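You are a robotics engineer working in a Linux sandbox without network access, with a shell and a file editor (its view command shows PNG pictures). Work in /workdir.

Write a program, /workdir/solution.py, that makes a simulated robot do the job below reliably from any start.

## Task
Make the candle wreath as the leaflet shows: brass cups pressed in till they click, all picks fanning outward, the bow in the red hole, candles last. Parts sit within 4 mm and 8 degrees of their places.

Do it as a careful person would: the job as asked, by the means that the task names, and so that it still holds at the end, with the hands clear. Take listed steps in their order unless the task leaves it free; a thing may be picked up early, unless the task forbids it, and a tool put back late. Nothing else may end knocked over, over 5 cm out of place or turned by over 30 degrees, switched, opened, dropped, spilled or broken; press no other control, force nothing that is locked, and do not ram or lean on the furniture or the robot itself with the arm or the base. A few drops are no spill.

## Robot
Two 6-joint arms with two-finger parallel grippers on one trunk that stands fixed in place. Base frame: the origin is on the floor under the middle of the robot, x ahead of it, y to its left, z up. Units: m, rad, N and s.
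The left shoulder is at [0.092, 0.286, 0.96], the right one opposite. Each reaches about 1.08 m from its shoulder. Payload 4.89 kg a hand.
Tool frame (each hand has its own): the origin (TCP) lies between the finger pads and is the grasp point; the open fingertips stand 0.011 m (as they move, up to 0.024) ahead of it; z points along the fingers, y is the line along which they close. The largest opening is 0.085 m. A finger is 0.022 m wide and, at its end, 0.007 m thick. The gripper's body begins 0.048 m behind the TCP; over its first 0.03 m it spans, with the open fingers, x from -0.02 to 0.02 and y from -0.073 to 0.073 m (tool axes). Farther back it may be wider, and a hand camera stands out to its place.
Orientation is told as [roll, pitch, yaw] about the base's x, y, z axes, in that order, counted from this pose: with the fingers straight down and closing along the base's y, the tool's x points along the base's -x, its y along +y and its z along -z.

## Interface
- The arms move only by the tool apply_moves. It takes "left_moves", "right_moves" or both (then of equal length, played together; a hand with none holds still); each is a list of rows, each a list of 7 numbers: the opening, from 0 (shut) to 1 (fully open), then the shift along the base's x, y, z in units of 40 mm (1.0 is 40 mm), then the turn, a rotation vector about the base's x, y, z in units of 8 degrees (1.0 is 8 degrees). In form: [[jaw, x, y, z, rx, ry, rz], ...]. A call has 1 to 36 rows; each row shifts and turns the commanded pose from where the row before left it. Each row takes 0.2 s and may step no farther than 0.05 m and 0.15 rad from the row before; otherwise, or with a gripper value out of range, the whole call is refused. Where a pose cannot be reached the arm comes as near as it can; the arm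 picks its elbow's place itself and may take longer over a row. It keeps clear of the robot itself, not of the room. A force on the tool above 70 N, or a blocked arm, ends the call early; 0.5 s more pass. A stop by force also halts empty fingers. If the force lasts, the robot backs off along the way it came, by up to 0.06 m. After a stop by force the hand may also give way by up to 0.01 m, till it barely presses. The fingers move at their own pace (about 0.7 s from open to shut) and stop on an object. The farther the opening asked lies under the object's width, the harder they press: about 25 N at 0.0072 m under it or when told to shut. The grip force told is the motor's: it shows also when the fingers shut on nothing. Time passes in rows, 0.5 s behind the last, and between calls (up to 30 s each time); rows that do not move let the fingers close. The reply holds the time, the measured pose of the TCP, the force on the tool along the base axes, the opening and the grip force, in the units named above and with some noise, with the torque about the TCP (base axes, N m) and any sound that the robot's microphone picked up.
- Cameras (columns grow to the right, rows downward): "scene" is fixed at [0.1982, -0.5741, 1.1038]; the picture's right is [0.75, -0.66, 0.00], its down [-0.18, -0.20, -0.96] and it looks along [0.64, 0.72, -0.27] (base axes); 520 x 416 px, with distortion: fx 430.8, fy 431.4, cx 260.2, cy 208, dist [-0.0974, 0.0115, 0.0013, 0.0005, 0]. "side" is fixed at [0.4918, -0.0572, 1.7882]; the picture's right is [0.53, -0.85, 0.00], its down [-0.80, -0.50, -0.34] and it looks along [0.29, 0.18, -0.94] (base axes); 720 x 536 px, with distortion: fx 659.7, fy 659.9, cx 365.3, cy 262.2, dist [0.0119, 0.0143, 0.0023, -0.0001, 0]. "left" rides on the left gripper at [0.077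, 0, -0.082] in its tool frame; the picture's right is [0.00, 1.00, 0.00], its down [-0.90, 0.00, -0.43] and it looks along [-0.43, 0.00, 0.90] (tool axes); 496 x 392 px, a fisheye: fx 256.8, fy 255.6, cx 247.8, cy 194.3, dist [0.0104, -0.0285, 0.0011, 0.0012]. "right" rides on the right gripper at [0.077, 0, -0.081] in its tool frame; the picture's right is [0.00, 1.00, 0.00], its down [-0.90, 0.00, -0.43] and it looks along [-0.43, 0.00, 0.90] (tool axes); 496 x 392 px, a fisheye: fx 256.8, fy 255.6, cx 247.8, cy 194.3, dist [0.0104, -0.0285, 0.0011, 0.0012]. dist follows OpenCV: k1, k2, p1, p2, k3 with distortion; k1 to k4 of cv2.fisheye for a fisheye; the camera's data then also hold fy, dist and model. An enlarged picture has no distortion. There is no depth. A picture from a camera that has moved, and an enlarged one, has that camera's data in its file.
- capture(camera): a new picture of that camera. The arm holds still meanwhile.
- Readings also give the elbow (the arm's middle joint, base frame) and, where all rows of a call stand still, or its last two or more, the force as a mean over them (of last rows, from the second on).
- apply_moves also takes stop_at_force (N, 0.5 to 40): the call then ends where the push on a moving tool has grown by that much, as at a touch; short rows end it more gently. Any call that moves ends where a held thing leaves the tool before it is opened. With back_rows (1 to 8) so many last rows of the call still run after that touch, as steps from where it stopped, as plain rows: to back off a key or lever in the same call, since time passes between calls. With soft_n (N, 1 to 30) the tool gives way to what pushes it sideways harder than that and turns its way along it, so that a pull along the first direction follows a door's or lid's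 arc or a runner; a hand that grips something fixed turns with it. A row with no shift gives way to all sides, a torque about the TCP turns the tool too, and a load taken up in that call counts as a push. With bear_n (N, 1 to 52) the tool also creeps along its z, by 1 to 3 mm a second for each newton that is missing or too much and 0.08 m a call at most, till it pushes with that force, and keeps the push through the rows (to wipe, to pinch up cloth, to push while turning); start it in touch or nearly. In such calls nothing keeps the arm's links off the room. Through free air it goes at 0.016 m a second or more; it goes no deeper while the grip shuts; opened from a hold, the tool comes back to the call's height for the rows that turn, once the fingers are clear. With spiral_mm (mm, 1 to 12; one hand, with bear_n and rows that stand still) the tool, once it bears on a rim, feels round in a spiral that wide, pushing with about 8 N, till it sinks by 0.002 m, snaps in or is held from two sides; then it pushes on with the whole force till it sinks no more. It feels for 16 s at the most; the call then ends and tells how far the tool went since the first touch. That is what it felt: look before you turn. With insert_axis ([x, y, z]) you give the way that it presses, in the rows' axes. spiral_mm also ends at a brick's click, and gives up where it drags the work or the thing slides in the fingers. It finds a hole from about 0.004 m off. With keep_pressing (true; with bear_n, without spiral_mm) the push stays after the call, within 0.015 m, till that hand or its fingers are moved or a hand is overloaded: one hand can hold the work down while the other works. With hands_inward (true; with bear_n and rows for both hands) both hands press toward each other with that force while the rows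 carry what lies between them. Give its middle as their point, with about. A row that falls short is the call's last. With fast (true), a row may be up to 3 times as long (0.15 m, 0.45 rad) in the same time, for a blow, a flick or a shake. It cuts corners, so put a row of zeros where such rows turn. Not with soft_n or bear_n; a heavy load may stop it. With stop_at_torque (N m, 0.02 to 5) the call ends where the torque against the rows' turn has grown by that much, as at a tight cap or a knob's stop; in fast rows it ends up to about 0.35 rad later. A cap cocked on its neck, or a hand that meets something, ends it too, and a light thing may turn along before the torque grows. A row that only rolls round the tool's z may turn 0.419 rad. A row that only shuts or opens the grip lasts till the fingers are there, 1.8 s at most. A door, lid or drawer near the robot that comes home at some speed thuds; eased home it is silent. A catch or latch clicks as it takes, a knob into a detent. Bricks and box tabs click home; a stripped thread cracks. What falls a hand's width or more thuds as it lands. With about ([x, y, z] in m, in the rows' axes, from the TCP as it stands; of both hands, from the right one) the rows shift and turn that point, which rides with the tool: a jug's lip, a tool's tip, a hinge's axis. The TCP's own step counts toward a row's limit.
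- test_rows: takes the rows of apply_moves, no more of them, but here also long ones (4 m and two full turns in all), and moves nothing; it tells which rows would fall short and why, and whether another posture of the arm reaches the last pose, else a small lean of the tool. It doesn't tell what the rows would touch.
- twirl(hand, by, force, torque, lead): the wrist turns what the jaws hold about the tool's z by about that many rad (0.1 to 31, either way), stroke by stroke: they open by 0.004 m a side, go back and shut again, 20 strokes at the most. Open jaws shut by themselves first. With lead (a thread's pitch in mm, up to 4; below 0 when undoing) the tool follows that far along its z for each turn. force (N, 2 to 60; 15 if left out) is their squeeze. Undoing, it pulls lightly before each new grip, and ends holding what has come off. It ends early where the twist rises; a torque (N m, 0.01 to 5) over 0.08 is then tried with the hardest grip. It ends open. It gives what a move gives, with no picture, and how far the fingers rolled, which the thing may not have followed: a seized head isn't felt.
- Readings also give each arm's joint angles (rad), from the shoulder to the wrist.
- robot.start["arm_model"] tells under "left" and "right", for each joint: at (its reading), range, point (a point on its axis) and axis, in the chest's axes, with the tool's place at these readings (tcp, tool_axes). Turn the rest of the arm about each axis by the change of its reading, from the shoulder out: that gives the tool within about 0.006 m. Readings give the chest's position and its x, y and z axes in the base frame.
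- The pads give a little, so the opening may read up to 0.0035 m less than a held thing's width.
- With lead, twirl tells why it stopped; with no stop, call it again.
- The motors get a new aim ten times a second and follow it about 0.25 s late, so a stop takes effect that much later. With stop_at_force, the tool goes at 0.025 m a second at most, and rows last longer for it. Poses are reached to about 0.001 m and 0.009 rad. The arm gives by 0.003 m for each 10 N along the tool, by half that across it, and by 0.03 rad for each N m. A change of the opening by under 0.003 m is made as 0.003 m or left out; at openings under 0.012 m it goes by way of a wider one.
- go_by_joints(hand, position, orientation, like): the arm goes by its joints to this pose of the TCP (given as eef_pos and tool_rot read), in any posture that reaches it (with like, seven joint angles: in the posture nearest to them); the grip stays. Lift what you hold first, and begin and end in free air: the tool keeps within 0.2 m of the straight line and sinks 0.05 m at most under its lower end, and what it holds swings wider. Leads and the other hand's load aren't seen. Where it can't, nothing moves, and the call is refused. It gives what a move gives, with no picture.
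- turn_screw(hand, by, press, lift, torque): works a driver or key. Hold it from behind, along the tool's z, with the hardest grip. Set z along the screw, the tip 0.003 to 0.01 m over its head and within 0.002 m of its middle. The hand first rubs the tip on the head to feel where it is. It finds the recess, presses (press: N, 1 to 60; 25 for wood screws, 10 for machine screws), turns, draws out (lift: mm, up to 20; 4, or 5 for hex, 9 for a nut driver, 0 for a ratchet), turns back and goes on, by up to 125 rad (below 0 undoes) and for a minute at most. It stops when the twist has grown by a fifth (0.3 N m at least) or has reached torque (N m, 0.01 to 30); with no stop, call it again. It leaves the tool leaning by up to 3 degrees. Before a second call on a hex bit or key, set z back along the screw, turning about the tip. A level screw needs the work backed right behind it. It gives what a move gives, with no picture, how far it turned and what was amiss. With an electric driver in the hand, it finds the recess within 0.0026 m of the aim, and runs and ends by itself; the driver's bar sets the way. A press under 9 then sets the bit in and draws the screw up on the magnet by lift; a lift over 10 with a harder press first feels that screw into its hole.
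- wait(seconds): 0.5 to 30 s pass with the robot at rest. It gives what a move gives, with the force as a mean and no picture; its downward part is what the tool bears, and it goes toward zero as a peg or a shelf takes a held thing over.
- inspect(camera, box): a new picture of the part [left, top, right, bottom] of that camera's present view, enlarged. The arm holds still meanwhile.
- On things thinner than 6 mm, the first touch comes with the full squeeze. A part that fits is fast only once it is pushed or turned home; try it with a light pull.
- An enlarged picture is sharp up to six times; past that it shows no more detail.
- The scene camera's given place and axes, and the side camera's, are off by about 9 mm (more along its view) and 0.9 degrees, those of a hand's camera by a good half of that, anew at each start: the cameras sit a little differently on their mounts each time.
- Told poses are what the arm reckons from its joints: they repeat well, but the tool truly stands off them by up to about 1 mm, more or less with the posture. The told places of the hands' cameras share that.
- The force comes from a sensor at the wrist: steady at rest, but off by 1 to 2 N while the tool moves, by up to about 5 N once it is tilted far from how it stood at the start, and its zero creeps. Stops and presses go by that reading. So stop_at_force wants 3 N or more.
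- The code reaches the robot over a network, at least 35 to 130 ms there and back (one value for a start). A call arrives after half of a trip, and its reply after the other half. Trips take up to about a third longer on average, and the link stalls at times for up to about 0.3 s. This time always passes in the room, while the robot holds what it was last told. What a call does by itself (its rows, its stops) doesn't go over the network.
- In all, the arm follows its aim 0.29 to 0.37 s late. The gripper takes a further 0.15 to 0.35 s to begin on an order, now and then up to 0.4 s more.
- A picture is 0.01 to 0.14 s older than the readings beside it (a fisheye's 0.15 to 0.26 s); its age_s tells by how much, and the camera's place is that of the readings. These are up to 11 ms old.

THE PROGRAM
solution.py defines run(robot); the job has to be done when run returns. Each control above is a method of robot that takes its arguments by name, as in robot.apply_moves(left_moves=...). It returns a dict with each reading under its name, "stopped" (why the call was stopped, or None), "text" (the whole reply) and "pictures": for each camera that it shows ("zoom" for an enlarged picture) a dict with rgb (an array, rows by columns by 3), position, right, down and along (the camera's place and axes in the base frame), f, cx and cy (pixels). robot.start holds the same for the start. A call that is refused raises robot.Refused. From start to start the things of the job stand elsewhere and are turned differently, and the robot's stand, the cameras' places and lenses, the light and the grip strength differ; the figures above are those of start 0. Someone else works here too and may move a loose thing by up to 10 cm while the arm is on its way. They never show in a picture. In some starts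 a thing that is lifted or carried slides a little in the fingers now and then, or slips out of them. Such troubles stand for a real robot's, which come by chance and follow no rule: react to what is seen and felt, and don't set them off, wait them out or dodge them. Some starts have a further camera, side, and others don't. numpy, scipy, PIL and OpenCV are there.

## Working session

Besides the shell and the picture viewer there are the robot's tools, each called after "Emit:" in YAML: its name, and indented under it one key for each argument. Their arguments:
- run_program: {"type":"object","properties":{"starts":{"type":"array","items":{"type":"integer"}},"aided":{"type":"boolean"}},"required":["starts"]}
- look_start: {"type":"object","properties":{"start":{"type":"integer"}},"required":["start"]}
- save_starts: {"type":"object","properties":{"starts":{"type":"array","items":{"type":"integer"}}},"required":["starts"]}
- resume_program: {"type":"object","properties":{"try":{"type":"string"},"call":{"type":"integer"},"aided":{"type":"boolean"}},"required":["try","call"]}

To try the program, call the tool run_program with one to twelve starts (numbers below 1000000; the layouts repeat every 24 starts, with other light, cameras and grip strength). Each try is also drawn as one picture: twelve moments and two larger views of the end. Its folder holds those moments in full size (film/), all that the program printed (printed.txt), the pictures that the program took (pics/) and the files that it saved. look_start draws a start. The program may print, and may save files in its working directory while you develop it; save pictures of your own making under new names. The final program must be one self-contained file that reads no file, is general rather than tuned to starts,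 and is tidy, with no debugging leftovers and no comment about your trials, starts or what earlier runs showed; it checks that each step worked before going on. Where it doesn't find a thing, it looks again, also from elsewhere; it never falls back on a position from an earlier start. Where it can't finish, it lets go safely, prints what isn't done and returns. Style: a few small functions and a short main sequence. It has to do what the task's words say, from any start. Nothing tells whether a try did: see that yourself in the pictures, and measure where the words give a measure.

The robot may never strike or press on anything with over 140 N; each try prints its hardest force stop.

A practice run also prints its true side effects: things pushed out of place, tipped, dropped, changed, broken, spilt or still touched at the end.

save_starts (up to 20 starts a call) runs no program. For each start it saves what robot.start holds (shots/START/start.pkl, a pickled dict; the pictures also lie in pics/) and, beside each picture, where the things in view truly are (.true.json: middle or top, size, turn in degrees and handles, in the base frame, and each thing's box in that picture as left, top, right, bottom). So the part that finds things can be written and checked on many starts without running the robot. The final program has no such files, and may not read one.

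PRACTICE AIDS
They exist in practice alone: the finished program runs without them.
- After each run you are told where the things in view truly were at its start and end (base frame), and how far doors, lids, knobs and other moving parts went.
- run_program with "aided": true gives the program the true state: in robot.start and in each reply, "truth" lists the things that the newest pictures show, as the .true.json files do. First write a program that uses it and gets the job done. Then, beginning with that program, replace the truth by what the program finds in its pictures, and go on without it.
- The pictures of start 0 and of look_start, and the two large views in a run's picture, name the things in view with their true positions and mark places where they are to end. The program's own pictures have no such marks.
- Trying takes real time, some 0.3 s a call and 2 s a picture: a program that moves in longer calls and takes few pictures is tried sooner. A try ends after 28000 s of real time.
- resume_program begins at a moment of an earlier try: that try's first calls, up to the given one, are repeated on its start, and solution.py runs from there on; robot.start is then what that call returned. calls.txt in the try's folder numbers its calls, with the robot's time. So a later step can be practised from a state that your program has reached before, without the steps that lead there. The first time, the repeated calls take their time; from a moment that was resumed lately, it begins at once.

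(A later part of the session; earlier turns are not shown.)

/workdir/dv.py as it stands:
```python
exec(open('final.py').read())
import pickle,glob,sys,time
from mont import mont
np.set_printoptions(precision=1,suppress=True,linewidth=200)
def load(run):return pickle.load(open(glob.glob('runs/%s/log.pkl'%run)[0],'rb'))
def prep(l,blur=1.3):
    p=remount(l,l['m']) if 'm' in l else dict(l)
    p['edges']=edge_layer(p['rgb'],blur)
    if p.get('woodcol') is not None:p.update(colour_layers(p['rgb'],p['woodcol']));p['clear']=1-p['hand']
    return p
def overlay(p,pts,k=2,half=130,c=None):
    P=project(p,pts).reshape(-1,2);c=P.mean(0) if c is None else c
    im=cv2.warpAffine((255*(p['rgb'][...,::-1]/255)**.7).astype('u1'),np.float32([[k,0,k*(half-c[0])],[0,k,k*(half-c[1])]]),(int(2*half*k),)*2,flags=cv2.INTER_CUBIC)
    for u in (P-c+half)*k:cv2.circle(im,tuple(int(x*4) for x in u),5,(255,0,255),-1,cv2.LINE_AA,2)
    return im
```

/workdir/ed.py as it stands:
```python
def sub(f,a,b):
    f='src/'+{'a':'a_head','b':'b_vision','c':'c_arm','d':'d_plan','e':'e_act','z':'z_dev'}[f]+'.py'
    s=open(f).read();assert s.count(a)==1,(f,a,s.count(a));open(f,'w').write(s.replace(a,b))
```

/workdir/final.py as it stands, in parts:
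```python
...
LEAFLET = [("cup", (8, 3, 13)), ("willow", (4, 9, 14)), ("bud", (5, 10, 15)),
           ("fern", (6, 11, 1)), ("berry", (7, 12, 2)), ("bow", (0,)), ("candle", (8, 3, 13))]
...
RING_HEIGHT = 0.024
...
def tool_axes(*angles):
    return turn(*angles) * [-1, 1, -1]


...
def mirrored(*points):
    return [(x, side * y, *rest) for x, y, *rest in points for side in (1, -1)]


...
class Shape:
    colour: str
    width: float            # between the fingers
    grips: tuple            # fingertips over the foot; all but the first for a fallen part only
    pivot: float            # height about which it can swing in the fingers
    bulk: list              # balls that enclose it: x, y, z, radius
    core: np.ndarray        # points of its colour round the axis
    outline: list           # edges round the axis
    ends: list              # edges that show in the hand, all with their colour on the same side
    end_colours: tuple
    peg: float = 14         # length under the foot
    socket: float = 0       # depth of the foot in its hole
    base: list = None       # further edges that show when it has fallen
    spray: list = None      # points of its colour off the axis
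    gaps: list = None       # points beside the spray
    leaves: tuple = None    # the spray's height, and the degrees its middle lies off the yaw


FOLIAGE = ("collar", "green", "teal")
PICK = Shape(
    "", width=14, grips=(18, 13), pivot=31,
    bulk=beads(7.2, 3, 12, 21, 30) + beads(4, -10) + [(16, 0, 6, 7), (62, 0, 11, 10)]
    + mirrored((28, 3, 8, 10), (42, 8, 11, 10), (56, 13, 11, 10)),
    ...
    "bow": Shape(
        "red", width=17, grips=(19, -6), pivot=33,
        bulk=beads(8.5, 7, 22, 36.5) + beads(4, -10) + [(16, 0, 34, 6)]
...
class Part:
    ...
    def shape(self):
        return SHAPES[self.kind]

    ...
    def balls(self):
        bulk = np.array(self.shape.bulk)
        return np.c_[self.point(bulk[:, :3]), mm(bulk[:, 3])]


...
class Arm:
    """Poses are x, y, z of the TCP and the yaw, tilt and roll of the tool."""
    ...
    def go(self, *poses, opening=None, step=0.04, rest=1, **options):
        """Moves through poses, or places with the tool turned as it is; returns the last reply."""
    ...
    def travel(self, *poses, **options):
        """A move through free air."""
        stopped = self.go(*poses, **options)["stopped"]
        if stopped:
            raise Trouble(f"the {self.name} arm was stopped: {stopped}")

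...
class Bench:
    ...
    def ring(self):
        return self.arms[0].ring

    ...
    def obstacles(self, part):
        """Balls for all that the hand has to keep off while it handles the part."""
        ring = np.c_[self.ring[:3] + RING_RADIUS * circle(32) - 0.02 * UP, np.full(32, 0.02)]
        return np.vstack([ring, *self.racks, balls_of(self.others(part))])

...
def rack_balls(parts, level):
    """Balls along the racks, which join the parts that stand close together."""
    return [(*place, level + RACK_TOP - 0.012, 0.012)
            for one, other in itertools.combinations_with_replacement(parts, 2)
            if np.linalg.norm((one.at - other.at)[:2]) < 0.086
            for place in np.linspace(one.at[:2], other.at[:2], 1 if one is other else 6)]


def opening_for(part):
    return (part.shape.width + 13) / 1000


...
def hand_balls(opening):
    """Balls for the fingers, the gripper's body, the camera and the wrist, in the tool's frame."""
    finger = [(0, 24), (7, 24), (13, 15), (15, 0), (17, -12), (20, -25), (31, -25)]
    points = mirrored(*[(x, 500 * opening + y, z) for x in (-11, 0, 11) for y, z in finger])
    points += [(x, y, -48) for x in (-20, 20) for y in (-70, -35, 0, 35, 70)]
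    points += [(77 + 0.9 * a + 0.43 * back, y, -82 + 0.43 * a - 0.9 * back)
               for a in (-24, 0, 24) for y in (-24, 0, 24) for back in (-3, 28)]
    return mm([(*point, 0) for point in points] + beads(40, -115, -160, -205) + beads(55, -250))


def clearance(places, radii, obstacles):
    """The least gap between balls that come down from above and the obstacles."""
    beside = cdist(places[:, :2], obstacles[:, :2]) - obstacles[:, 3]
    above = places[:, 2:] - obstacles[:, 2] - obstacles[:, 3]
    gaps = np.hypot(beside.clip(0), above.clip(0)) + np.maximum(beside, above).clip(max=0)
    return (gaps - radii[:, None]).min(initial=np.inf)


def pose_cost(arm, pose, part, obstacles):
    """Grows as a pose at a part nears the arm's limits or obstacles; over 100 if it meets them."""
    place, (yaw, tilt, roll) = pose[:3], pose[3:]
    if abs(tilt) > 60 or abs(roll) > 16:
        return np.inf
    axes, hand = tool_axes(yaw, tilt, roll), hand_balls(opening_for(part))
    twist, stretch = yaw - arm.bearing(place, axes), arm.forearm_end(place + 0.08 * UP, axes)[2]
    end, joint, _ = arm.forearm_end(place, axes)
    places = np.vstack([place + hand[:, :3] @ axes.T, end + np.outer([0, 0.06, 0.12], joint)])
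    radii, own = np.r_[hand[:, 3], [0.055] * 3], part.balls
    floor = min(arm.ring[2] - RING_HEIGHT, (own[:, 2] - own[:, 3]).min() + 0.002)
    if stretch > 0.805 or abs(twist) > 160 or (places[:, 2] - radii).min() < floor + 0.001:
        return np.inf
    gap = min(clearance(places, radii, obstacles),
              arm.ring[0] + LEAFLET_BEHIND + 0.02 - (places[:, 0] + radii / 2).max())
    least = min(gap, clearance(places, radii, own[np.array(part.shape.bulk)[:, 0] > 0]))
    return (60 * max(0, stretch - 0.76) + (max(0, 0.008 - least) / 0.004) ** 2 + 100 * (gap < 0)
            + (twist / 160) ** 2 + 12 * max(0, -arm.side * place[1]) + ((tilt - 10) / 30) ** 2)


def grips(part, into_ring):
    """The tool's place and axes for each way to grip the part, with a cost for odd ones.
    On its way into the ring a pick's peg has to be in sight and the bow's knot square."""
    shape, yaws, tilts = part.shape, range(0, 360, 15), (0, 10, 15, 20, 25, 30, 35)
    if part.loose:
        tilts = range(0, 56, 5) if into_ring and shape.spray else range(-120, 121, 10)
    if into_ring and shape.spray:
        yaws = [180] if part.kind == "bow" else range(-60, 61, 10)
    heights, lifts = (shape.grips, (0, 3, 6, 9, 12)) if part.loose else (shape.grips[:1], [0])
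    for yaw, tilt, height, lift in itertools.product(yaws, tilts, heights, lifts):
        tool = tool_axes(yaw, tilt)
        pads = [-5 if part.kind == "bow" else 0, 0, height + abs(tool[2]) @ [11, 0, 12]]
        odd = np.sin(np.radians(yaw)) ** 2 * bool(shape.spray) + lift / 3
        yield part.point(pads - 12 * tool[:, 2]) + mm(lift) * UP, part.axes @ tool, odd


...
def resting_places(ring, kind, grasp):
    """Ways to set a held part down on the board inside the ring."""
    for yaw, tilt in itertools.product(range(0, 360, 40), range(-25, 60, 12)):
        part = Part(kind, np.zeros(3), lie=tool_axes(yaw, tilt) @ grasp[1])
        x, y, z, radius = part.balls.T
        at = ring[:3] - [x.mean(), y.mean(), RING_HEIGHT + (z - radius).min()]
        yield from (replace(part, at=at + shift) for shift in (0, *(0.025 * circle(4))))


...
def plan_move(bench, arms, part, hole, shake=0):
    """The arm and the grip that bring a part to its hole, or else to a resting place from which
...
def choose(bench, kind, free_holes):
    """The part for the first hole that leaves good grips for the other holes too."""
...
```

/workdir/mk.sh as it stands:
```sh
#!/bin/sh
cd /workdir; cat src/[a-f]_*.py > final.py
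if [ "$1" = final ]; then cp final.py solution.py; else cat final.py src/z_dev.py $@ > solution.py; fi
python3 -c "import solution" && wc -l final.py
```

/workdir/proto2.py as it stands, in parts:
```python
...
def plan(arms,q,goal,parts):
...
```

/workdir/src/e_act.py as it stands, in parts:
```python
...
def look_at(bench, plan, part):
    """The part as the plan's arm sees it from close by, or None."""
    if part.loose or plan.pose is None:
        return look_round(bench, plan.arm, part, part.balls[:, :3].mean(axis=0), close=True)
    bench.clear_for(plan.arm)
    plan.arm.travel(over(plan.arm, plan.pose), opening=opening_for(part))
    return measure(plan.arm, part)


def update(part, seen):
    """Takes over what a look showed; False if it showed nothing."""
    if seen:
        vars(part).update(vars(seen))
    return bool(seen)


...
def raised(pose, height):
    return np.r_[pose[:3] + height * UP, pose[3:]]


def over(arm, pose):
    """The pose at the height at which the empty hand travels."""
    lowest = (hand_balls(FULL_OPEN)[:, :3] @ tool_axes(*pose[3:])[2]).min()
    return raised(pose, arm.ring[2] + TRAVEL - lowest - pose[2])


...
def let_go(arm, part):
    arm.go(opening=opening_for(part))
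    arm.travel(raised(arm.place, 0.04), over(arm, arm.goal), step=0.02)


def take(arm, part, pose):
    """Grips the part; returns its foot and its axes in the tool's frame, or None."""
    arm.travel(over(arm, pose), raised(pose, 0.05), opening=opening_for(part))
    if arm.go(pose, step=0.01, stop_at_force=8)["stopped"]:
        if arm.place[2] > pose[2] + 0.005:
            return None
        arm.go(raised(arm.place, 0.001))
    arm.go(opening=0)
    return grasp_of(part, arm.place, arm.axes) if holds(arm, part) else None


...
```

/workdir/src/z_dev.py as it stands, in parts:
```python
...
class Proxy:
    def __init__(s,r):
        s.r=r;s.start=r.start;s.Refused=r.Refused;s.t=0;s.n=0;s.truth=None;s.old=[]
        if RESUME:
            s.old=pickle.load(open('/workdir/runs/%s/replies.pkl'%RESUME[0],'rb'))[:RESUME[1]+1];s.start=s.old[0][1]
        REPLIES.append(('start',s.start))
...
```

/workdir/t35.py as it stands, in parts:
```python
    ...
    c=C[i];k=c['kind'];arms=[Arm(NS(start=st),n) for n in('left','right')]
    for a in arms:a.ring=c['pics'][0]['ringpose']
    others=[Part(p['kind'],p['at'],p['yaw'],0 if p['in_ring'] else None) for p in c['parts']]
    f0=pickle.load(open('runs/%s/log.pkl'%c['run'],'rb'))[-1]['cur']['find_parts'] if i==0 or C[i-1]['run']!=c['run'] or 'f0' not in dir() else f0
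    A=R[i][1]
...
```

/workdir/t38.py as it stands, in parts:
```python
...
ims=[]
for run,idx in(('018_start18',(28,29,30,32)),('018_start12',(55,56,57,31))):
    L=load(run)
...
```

View /workdir/v/a.png

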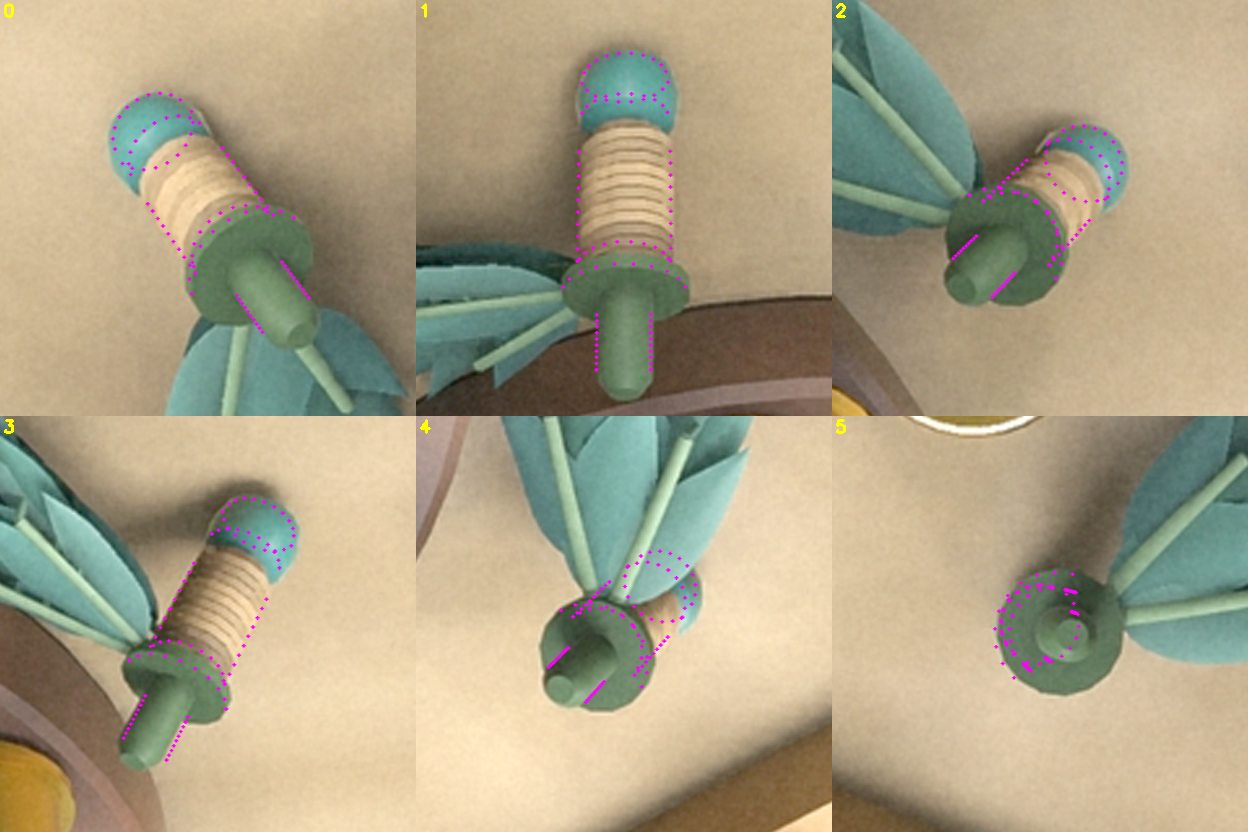

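```bash
cd /workdir && python3 - <<'E'
from ed import sub
sub('d','''    finger = [(0, 24), (7, 24), (13, 15), (15, 0), (17, -12), (20, -25), (31, -25)]
    points = mirrored(*[(x, 500 * opening + y, z) for x in (-11, 0, 11) for y, z in finger])
    points += [(x, y, -48) for x in (-20, 20) for y in (-70, -35, 0, 35, 70)]
''','''    finger = [(7, 24), (13, 15), (14, 6), (15, -3), (17, -13), (31, -25), (36, -36)]
    points = mirrored(*[(x, 500 * opening + y, z) for back, z in finger for x in (-11, 0, 11)
                        for y in np.linspace(0, back, 2 + back // 12) if x or y in (0, back)])
    points += [(x, y, z) for x in (-20, 20) for y in range(-66, 67, 12) for z in (-48, -64)]
''')
sub('d','''    radii, own = np.r_[hand[:, 3], [0.055] * 3], part.balls
    floor = min(arm.ring[2] - RING_HEIGHT, (own[:, 2] - own[:, 3]).min() + 0.002)
''','''    radii, balls, on_axis = np.r_[hand[:, 3], [0.055] * 3], part.balls, part.shape.on_axis
    floor = min(arm.ring[2] - RING_HEIGHT, (balls[:, 2] - balls[:, 3])[on_axis].min() + 0.003)
''')
sub('d','''    least = min(gap, clearance(places, radii, own[np.array(part.shape.bulk)[:, 0] > 0]))
''','''    least = (cdist(places, balls[:, :3]) - balls[:, 3] - radii[:, None])[:, ~on_axis].min(initial=gap)
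''')
sub('d','''    beside = cdist(places[:, :2], obstacles[:, :2]) - obstacles[:, 3]
    above = places[:, 2:] - obstacles[:, 2] - obstacles[:, 3]
    gaps = np.hypot(beside.clip(0), above.clip(0)) + np.maximum(beside, above).clip(max=0)
    return (gaps - radii[:, None]).min(initial=np.inf)
''','''    above = (places[:, 2] - radii)[:, None] - obstacles[:, 2] - obstacles[:, 3]
    ball, other = np.nonzero(above < 0.01)
    beside = np.hypot(*(places[ball, :2] - obstacles[other, :2]).T) - obstacles[other, 3]
    above = above[ball, other] + radii[ball]
    gaps = np.hypot(beside.clip(0), above.clip(0)) + np.maximum(beside, above).clip(max=0)
    return (gaps - radii[ball]).min(initial=np.inf)
''')
sub('a','''off the yaw

''','''off the yaw

    @functools.cached_property
    def on_axis(self):
        return np.array(self.bulk)[:, 0] == 0

''')
sub('a','grips=(18, 13)','grips=(18, 13, -5)')
sub('a','grips=(19, -6)','grips=(19, -6, -15)')
sub('d','range(-120, 121, 10)','range(-170, 171, 10)')
sub('d','(0, 3, 6, 9, 12)','(0, 3, 6, 9)')
sub('d','range(-25, 60, 12)','range(-60, 61, 12)')
sub('d','''    if abs(tilt) > 60 or''','''    if abs(tilt) > 61 or''')
sub('e','''def over(arm, pose):''','''def drawn_back(pose):
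    return np.r_[pose[:3] - 0.04 * tool_axes(*pose[3:])[:, 2], pose[3:]]


def over(arm, pose):''')
sub('e','''    arm.travel(raised(arm.place, 0.04), over(arm, arm.goal), step=0.02)''','''    arm.travel(drawn_back(arm.goal), over(arm, drawn_back(arm.goal)), step=0.02)''')
sub('e','''    arm.travel(over(arm, pose), raised(pose, 0.05), opening=opening_for(part))
    if arm.go(pose, step=0.01, stop_at_force=8)["stopped"]:
        if arm.place[2] > pose[2] + 0.005:
''','''    arm.travel(over(arm, drawn_back(pose)), opening=opening_for(part))
    if arm.go(drawn_back(pose), pose, step=0.01, stop_at_force=8)["stopped"]:
        if np.linalg.norm(arm.place - pose[:3]) > 0.006:
''')
sub('e','''    plan.arm.travel(over(plan.arm, plan.pose), opening''','''    plan.arm.travel(over(plan.arm, drawn_back(plan.pose)), opening''')
E
./mk.sh && python3 t35.py "[6,30,32,11,21,35,0,1,2,3,4,8,9,12,14,16,19,25,29,33,37]"
cat > t47.py <<'E'
from dv import *
from types import SimpleNamespace as NS
for run in('017_start14','018_start1','020_start2','020_start4'):
    L=load(run);st=pickle.load(open('runs/%s/replies.pkl'%run,'rb'))[0][1];arms=[Arm(NS(start=st),n) for n in('left','right')]
    for a in arms:a.ring=L[-1]['ringpose']
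    b=Bench(arms,[Part(**p) for p in L[-1]['cur']['find_parts']]);b.racks=rack_balls(b.parts,b.ring[2]);out=[];t=time.time()
    for kind,hs in LEAFLET:
        for i in range(len(hs)):
            p=choose(b,kind,hs[i:]);pl=plan_move(b,arms,p,hs[i]);out.append('%s%d %s%.0f'%(kind[:2],hs[i],pl.arm.name[0],pl.cost));update(p,replace(pl.goal,lie=None))
    print(run,' '.join(out),'%.0fs'%(time.time()-t))
E
python3 t47.py
```

```text
1191 final.py
6 bow t88 r cinf 1s
30 fern t109 r c151.8 [ 98. -59.  -2.] None 2 [80. 48.  0.] 14s
32 berry t154 l c42.5 [-136.  -45.   16.] None 50 [-80.  60.   0.] 4s
11 willow t93 r c33.3 [ -7.  42. -15.] None 2 [-80. -48.   0.] 3s
21 bow t48 r c52.9 [-40.  32.   9.] None 44 [ 0. 36. -0.] 2s
35 bow t149 r c49.3 [43. -1. 11.] None 90 [40. 60. -0.] 7s
0 cup t42 l c1.7 [-57. -10.  10.] 3 0 [-45.  30.   0.] 1s
1 cup t8 l c0.6 [-0. 17.  4.] 3 0 [-30.  10.   0.] 2s
2 bud t17 l c1.3 [-15.   4.  -8.] 10 0 [35. 20.  0.] 3s
3 fern t37 l c0.9 [ 36. -10. -15.] 11 0 [54. 25.  0.] 1s
4 berry t31 l c2.7 [69. -5. -8.] 7 0 [-46.  25.   0.] 1s
8 candle t78 l c32.9 [-85.  -7. -15.] None 10 [-80.  60.   0.] 1s
9 cup t47 l c11.7 [141.  -6.  11.] 8 0 [15. 40.  0.] 0s
12 willow t40 r c6.1 [145. -10.   2.] 4 0 [-80.  30.   0.] 1s
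14 fern t33 r c4.6 [-126.   -7.   -8.] 11 0 [63. 25.  0.] 1s
16 bow t23 r c3.4 [93. 28. -1.] 0 0 [-0.  5.  0.] 0s
19 bud t5 r c4.9 [-33.  11.  -3.] 5 0 [-3. 15.  0.] 3s
25 cup t48 r c2.0 [41. 26. 12.] 3 0 [ 65. -20.   0.] 2s
29 willow t39 r c6.0 [139. -13.   9.] 4 0 [-80.  25.   0.] 1s
33 berry t37 r c3.9 [105.  -7.  -7.] 7 0 [-7. 30.  0.] 1s
37 candle t89 r c11.9 [112. -29.   0.] 8 0 [60. 60.  0.] 0s
017_start14 cu8 l1 cu3 l1 cu13 l1 wi4 r1 wi9 l2 wi14 l2 bu5 r1 bu10 l1 bu15 l5 fe6 r1 fe11 l1 fe1 r2 be7 l3 be12 l1 be2 r2 bo0 r3 ca8 r1 ca3 r0 ca13 r1 25s
018_start1 cu8 l1 cu3 l1 cu13 l1 wi4 r1 wi9 l2 wi14 l2 bu5 r1 bu10 l1 bu15 l4 fe6 r1 fe11 l1 fe1 r2 be7 l2 be12 l1 be2 r3 bo0 r4 ca8 r2 ca3 r0 ca13 r2 22s
020_start2 cu8 l2 cu3 l2 cu13 l1 wi4 r1 wi9 l2 wi14 l2 bu5 r1 bu10 r3 bu15 l2 fe6 r1 fe11 l1 fe1 r1 be7 l4 be12 l1 be2 r2 bo0 r3 ca8 r0 ca3 r0 ca13 r1 25s
020_start4 cu8 l1 cu3 l1 cu13 l1 wi4 r1 wi9 l2 wi14 l2 bu5 r1 bu10 l1 bu15 l4 fe6 r2 fe11 l1 fe1 l2 be7 l2 be12 l1 be2 l3 bo0 r5 ca8 l2 ca3 r1 ca13 r3 23s
```

```bash
cd /workdir && ls && cat mk.sh && wc -l src/*.py final.py && cat src/a_head.py
```

```text
base.py
bow.pkl
cal.pkl
cal3.npy
col.py
det.py
drops.pkl
drops.py
dv.py
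e1.py
e2.py
e3.py
ed.py
edge.py
final.py
found.pkl
lg.sh
lib.py
looks.pkl
looks.py
mk.sh
mont.py
old
pics
proto.py
proto2.py
ring.py
runs
sh.py
shots
solution.py
src
start0
stray.py
t1.py
t10.py
t11.py
t12.py
t13.py
t14.py
t15.py
t16.py
t17.py
t18.py
t19.py
t2.py
t20.py
t21.py
t22.py
t23.py
t24.py
t25.py
t26.py
t27.py
t28.py
t29.py
t3.py
t30.py
t31.py
t32.py
t33.py
t34.py
t35.py
t36.py
t37.py
t38.py
t39.py
t4.py
t40.py
t41.py
t42.py
t43.py
t44.py
t45.py
t46.py
t47.py
t5.py
t6.py
t7.py
t8.py
t9.py
v
vis0.py
#!/bin/sh
cd /workdir; cat src/[a-f]_*.py > final.py
if [ "$1" = final ]; then cp final.py solution.py; else cat final.py src/z_dev.py $@ > solution.py; fi
python3 -c "import solution" && wc -l final.py
   234 src/a_head.py
   340 src/b_vision.py
   112 src/c_arm.py
   180 src/d_plan.py
   325 src/e_act.py
    78 src/z_dev.py
    20 src/z_drop.py
    28 src/z_lean.py
     8 src/z_skip.py
  1191 final.py
  2516 total
"""Builds the candle wreath from what the two hand cameras see.

Lengths are in metres unless marked mm, angles in degrees. A part's place is the middle
of its foot, and its yaw is the way its spray (foliage or ribbon tails) points.
"""
import functools
import itertools
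from collections import Counter
from dataclasses import dataclass, replace

import cv2
import numpy as np
from scipy.optimize import least_squares
from scipy.spatial.distance import cdist
from scipy.spatial.transform import Rotation

# The leaflet's steps and their holes, counted counter-clockwise from the red hole.
LEAFLET = [("cup", (8, 3, 13)), ("willow", (4, 9, 14)), ("bud", (5, 10, 15)),
           ("fern", (6, 11, 1)), ("berry", (7, 12, 2)), ("bow", (0,)), ("candle", (8, 3, 13))]
RING_RADIUS = 0.095
RING_HEIGHT = 0.024
RACK_TOP = -0.006           # heights from the ring's top
CUP_FLOOR = 0.005
LEAFLET_BEHIND = 0.18       # from the ring's middle to the leaflet's stand
TRAVEL = 0.12               # height over the ring at which the empty hand clears all parts
FULL_OPEN = 0.085
UP = np.array([0.0, 0.0, 1.0])


class Trouble(Exception):
    """A step cannot be finished."""


# ---------------------------------------------------------------- geometry

def mm(values):
    return np.asarray(values, float) / 1000


def wrap(angle):
    return (angle + 180) % 360 - 180


def unit(v):
    return v / np.linalg.norm(v, axis=-1, keepdims=True)


@functools.lru_cache(maxsize=4096)
def turn(yaw, tilt=0.0, roll=0.0):
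    """Rotation matrix; a positive tilt swings a downward pointer towards the yaw."""
    return Rotation.from_euler("ZYX", [yaw, -tilt, roll], degrees=True).as_matrix()


def angles_of(axes):
    """The yaw, tilt and roll of a rotation matrix."""
    return np.degrees([np.arctan2(axes[1, 0], axes[0, 0]), np.arcsin(axes[2, 0].clip(-1, 1)),
                       np.arctan2(axes[2, 1], axes[2, 2])])


def slant_of(axes):
    return np.degrees(np.arccos(axes[2, 2].clip(-1, 1)))


def tool_axes(*angles):
    return turn(*angles) * [-1, 1, -1]


def circle(count):
    angle = np.arange(count) * 2 * np.pi / count
    return np.stack([np.cos(angle), np.sin(angle), 0 * angle], axis=1)


def grid(*axes):
    return np.stack(np.meshgrid(*axes), axis=-1).reshape(-1, len(axes))


def square(reach, count):
    return grid(*[np.linspace(-reach, reach, count)] * 2, [0])


def peak(places, scores):
    """The place of the best score, smoothed over its near equals, and that score."""
    weight = np.exp((scores - scores.max()) / 0.015)
    return weight @ places / weight.sum(), scores.max()


def holes(ring):
    """The 16 holes of a ring given as x, y, z of its top's middle and the red hole's bearing."""
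    return ring[:3] + RING_RADIUS * circle(16) @ turn(ring[3]).T


# ---------------------------------------------------------------- the parts' shapes (mm)

# An outline's points are given across the view, away from the camera and up the part's axis.
ARC = np.linspace(0.25, np.pi - 0.25, 10)


def rim(radius, height):
    """The half of a rim that faces the camera; with a negative radius the other half."""
    return [[(radius * np.cos(angle), -radius * np.sin(angle), height) for angle in ARC]]


def dome(radius, height):
    return [[(radius * np.cos(angle), 0.4 * radius * np.sin(angle),
              height + 0.92 * radius * np.sin(angle)) for angle in ARC]]


def sides(radius, low, high):
    return [np.linspace((x, 0, low), (x, 0, high), len(ARC)) for x in (radius, -radius)]


def mirrored(*points):
    return [(x, side * y, *rest) for x, y, *rest in points for side in (1, -1)]


def discs(radius, *heights):
    return np.vstack([radius * circle(6) + height * UP for height in heights])


def beads(radius, *heights):
    return [(0, 0, height, radius) for height in heights]


@dataclass
class Shape:
    colour: str
    width: float            # between the fingers
    grips: tuple            # fingertips over the foot; all but the first for a fallen part only
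    pivot: float            # height about which it can swing in the fingers
    bulk: list              # balls that enclose it: x, y, z, radius
    core: np.ndarray        # points of its colour round the axis
    outline: list           # edges round the axis
    ends: list              # edges that show in the hand, all with their colour on the same side
    end_colours: tuple
    peg: float = 14         # length under the foot
    socket: float = 0       # depth of the foot in its hole
    base: list = None       # further edges that show when it has fallen
    spray: list = None      # points of its colour off the axis
    gaps: list = None       # points beside the spray
    leaves: tuple = None    # the spray's height, and the degrees its middle lies off the yaw

    def on_axis(self):
        return np.array(self.bulk)[:, 0] == 0


FOLIAGE = ("collar", "green", "teal")
PICK = Shape(
    "", width=14, grips=(18, 13, -5), pivot=31,
    bulk=beads(7.2, 3, 12, 21, 30) + beads(4, -10) + [(16, 0, 6, 7), (62, 0, 11, 10)]
    + mirrored((28, 3, 8, 10), (42, 8, 11, 10), (56, 13, 11, 10)),
    core=discs(4, 31),
    outline=rim(8.2, 0) + rim(6, 4.5) + sides(6.2, 5, 22) + rim(6, 27.3) + rim(5.8, 34)
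    + rim(-6.2, 34.3),
    ends=rim(2.3, -12.8) + rim(8.2, 0.3) + [rim(6, 3)[0][::-1]], end_colours=FOLIAGE,
    base=sides(3.5, -11, -3),
    spray=mirrored((22, 3, 6), (32, 8, 6), (42, 3, 6), (42, 10, 6), (52, 3, 6), (52, 14, 6),
                   (60, 3, 6)),
    gaps=mirrored((-14, 4, 31), (-9, 11, 31), (0, 14, 31), (18, 22, 6), (35, 27, 6), (55, 31, 6),
                  (82, 10, 6)))
SHAPES = {
    "willow": replace(PICK, colour="teal", leaves=(10.5, -1.4)),
    "bud": replace(PICK, colour="white", leaves=(7.5, 0.3)),
    "fern": replace(PICK, colour="green", leaves=(7.5, -0.5)),
    "berry": replace(PICK, colour="red", leaves=(11, 0.9)),
    "bow": Shape(
        "red", width=17, grips=(19, -6, -15), pivot=33,
        bulk=beads(8.5, 7, 22, 36.5) + beads(4, -10) + [(16, 0, 34, 6)]
        + mirrored((22, 14, 42, 6), (32, 26, 46, 8), (24, 20, 32, 8), (28, 7, 16, 7),
                   (42, 12, 7, 8), (60, 20, 4, 8)),
        core=discs(4, 20, 40),
        outline=rim(8.3, 0) + sides(7, 5, 20) + sides(8.5, 29, 42) + rim(-7.8, 44.6),
        ends=rim(2.3, -12.8), end_colours=FOLIAGE, base=sides(3.5, -11, -3),
        spray=mirrored((30, 8, 14), (42, 12, 9), (52, 15, 6), (60, 18, 4), (18, 14, 38)),
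        gaps=mirrored((-18, 5, 38), (-16, 12, 20), (52, 1, 6), (62, 3, 4), (60, 31, 4),
                      (78, 20, 4)),
        leaves=(6, 0)),
    "cup": Shape(
        "brass", width=28, grips=(5,), pivot=14,
        bulk=beads(14, 8) + beads(4, -10), core=discs(10, 20),
        outline=rim(16.2, 2) + sides(14, 5, 20) + rim(-14, 21.5) + rim(-10.8, 20.6)
        + rim(12.2, 21.6),
        ends=rim(16.2, 2) + rim(-14, 21.5), end_colours=("brass",),
        base=sides(3.5, -11, -3) + rim(16.2, 0)),
    "candle": Shape(
        "white", width=21, grips=(50,), pivot=62, peg=0, socket=17,
        bulk=beads(10.5, 10.5, 25, 40, 55, 70, 85), core=discs(6, 70, 85),
        outline=rim(13, 17) + sides(10.5, 22, 50) + sides(10.5, 52, 80) + rim(-8.6, 91.5),
        ends=rim(10.5, 0), end_colours=("white", "wood"),
        base=rim(10.5, 0) + rim(-10.5, 0) + sides(10.5, 2, 22) + dome(10.5, 82)
        + sides(0.7, 94, 98)),
}


@dataclass(eq=False)
class Part:
    kind: str
    at: np.ndarray
    yaw: float = 0.0
    hole: int = None        # the ring's hole that it stands in
    lie: np.ndarray = None  # its axes, if it stands in neither a rack nor the ring
    score: float = 0.0

    @property
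    def shape(self):
        return SHAPES[self.kind]

    @property
    def loose(self):
        return self.lie is not None

    @property
    def clicked(self):
        return self.kind == "cup" and self.hole is not None

    @property
    def axes(self):
        """The spray's weight tips a pick in its hole, and the ring's holes have more play."""
        lean = 0.0 if self.shape.spray is None else 2.5 if self.hole is None else 7.5
        return self.lie if self.loose else turn(self.yaw, -lean)

    def point(self, offsets):
        return self.at + mm(offsets) @ self.axes.T

    @property
    def balls(self):
        bulk = np.array(self.shape.bulk)
        return np.c_[self.point(bulk[:, :3]), mm(bulk[:, 3])]


def balls_of(parts):
    return np.vstack([np.zeros((0, 4))] + [part.balls for part in parts])
```

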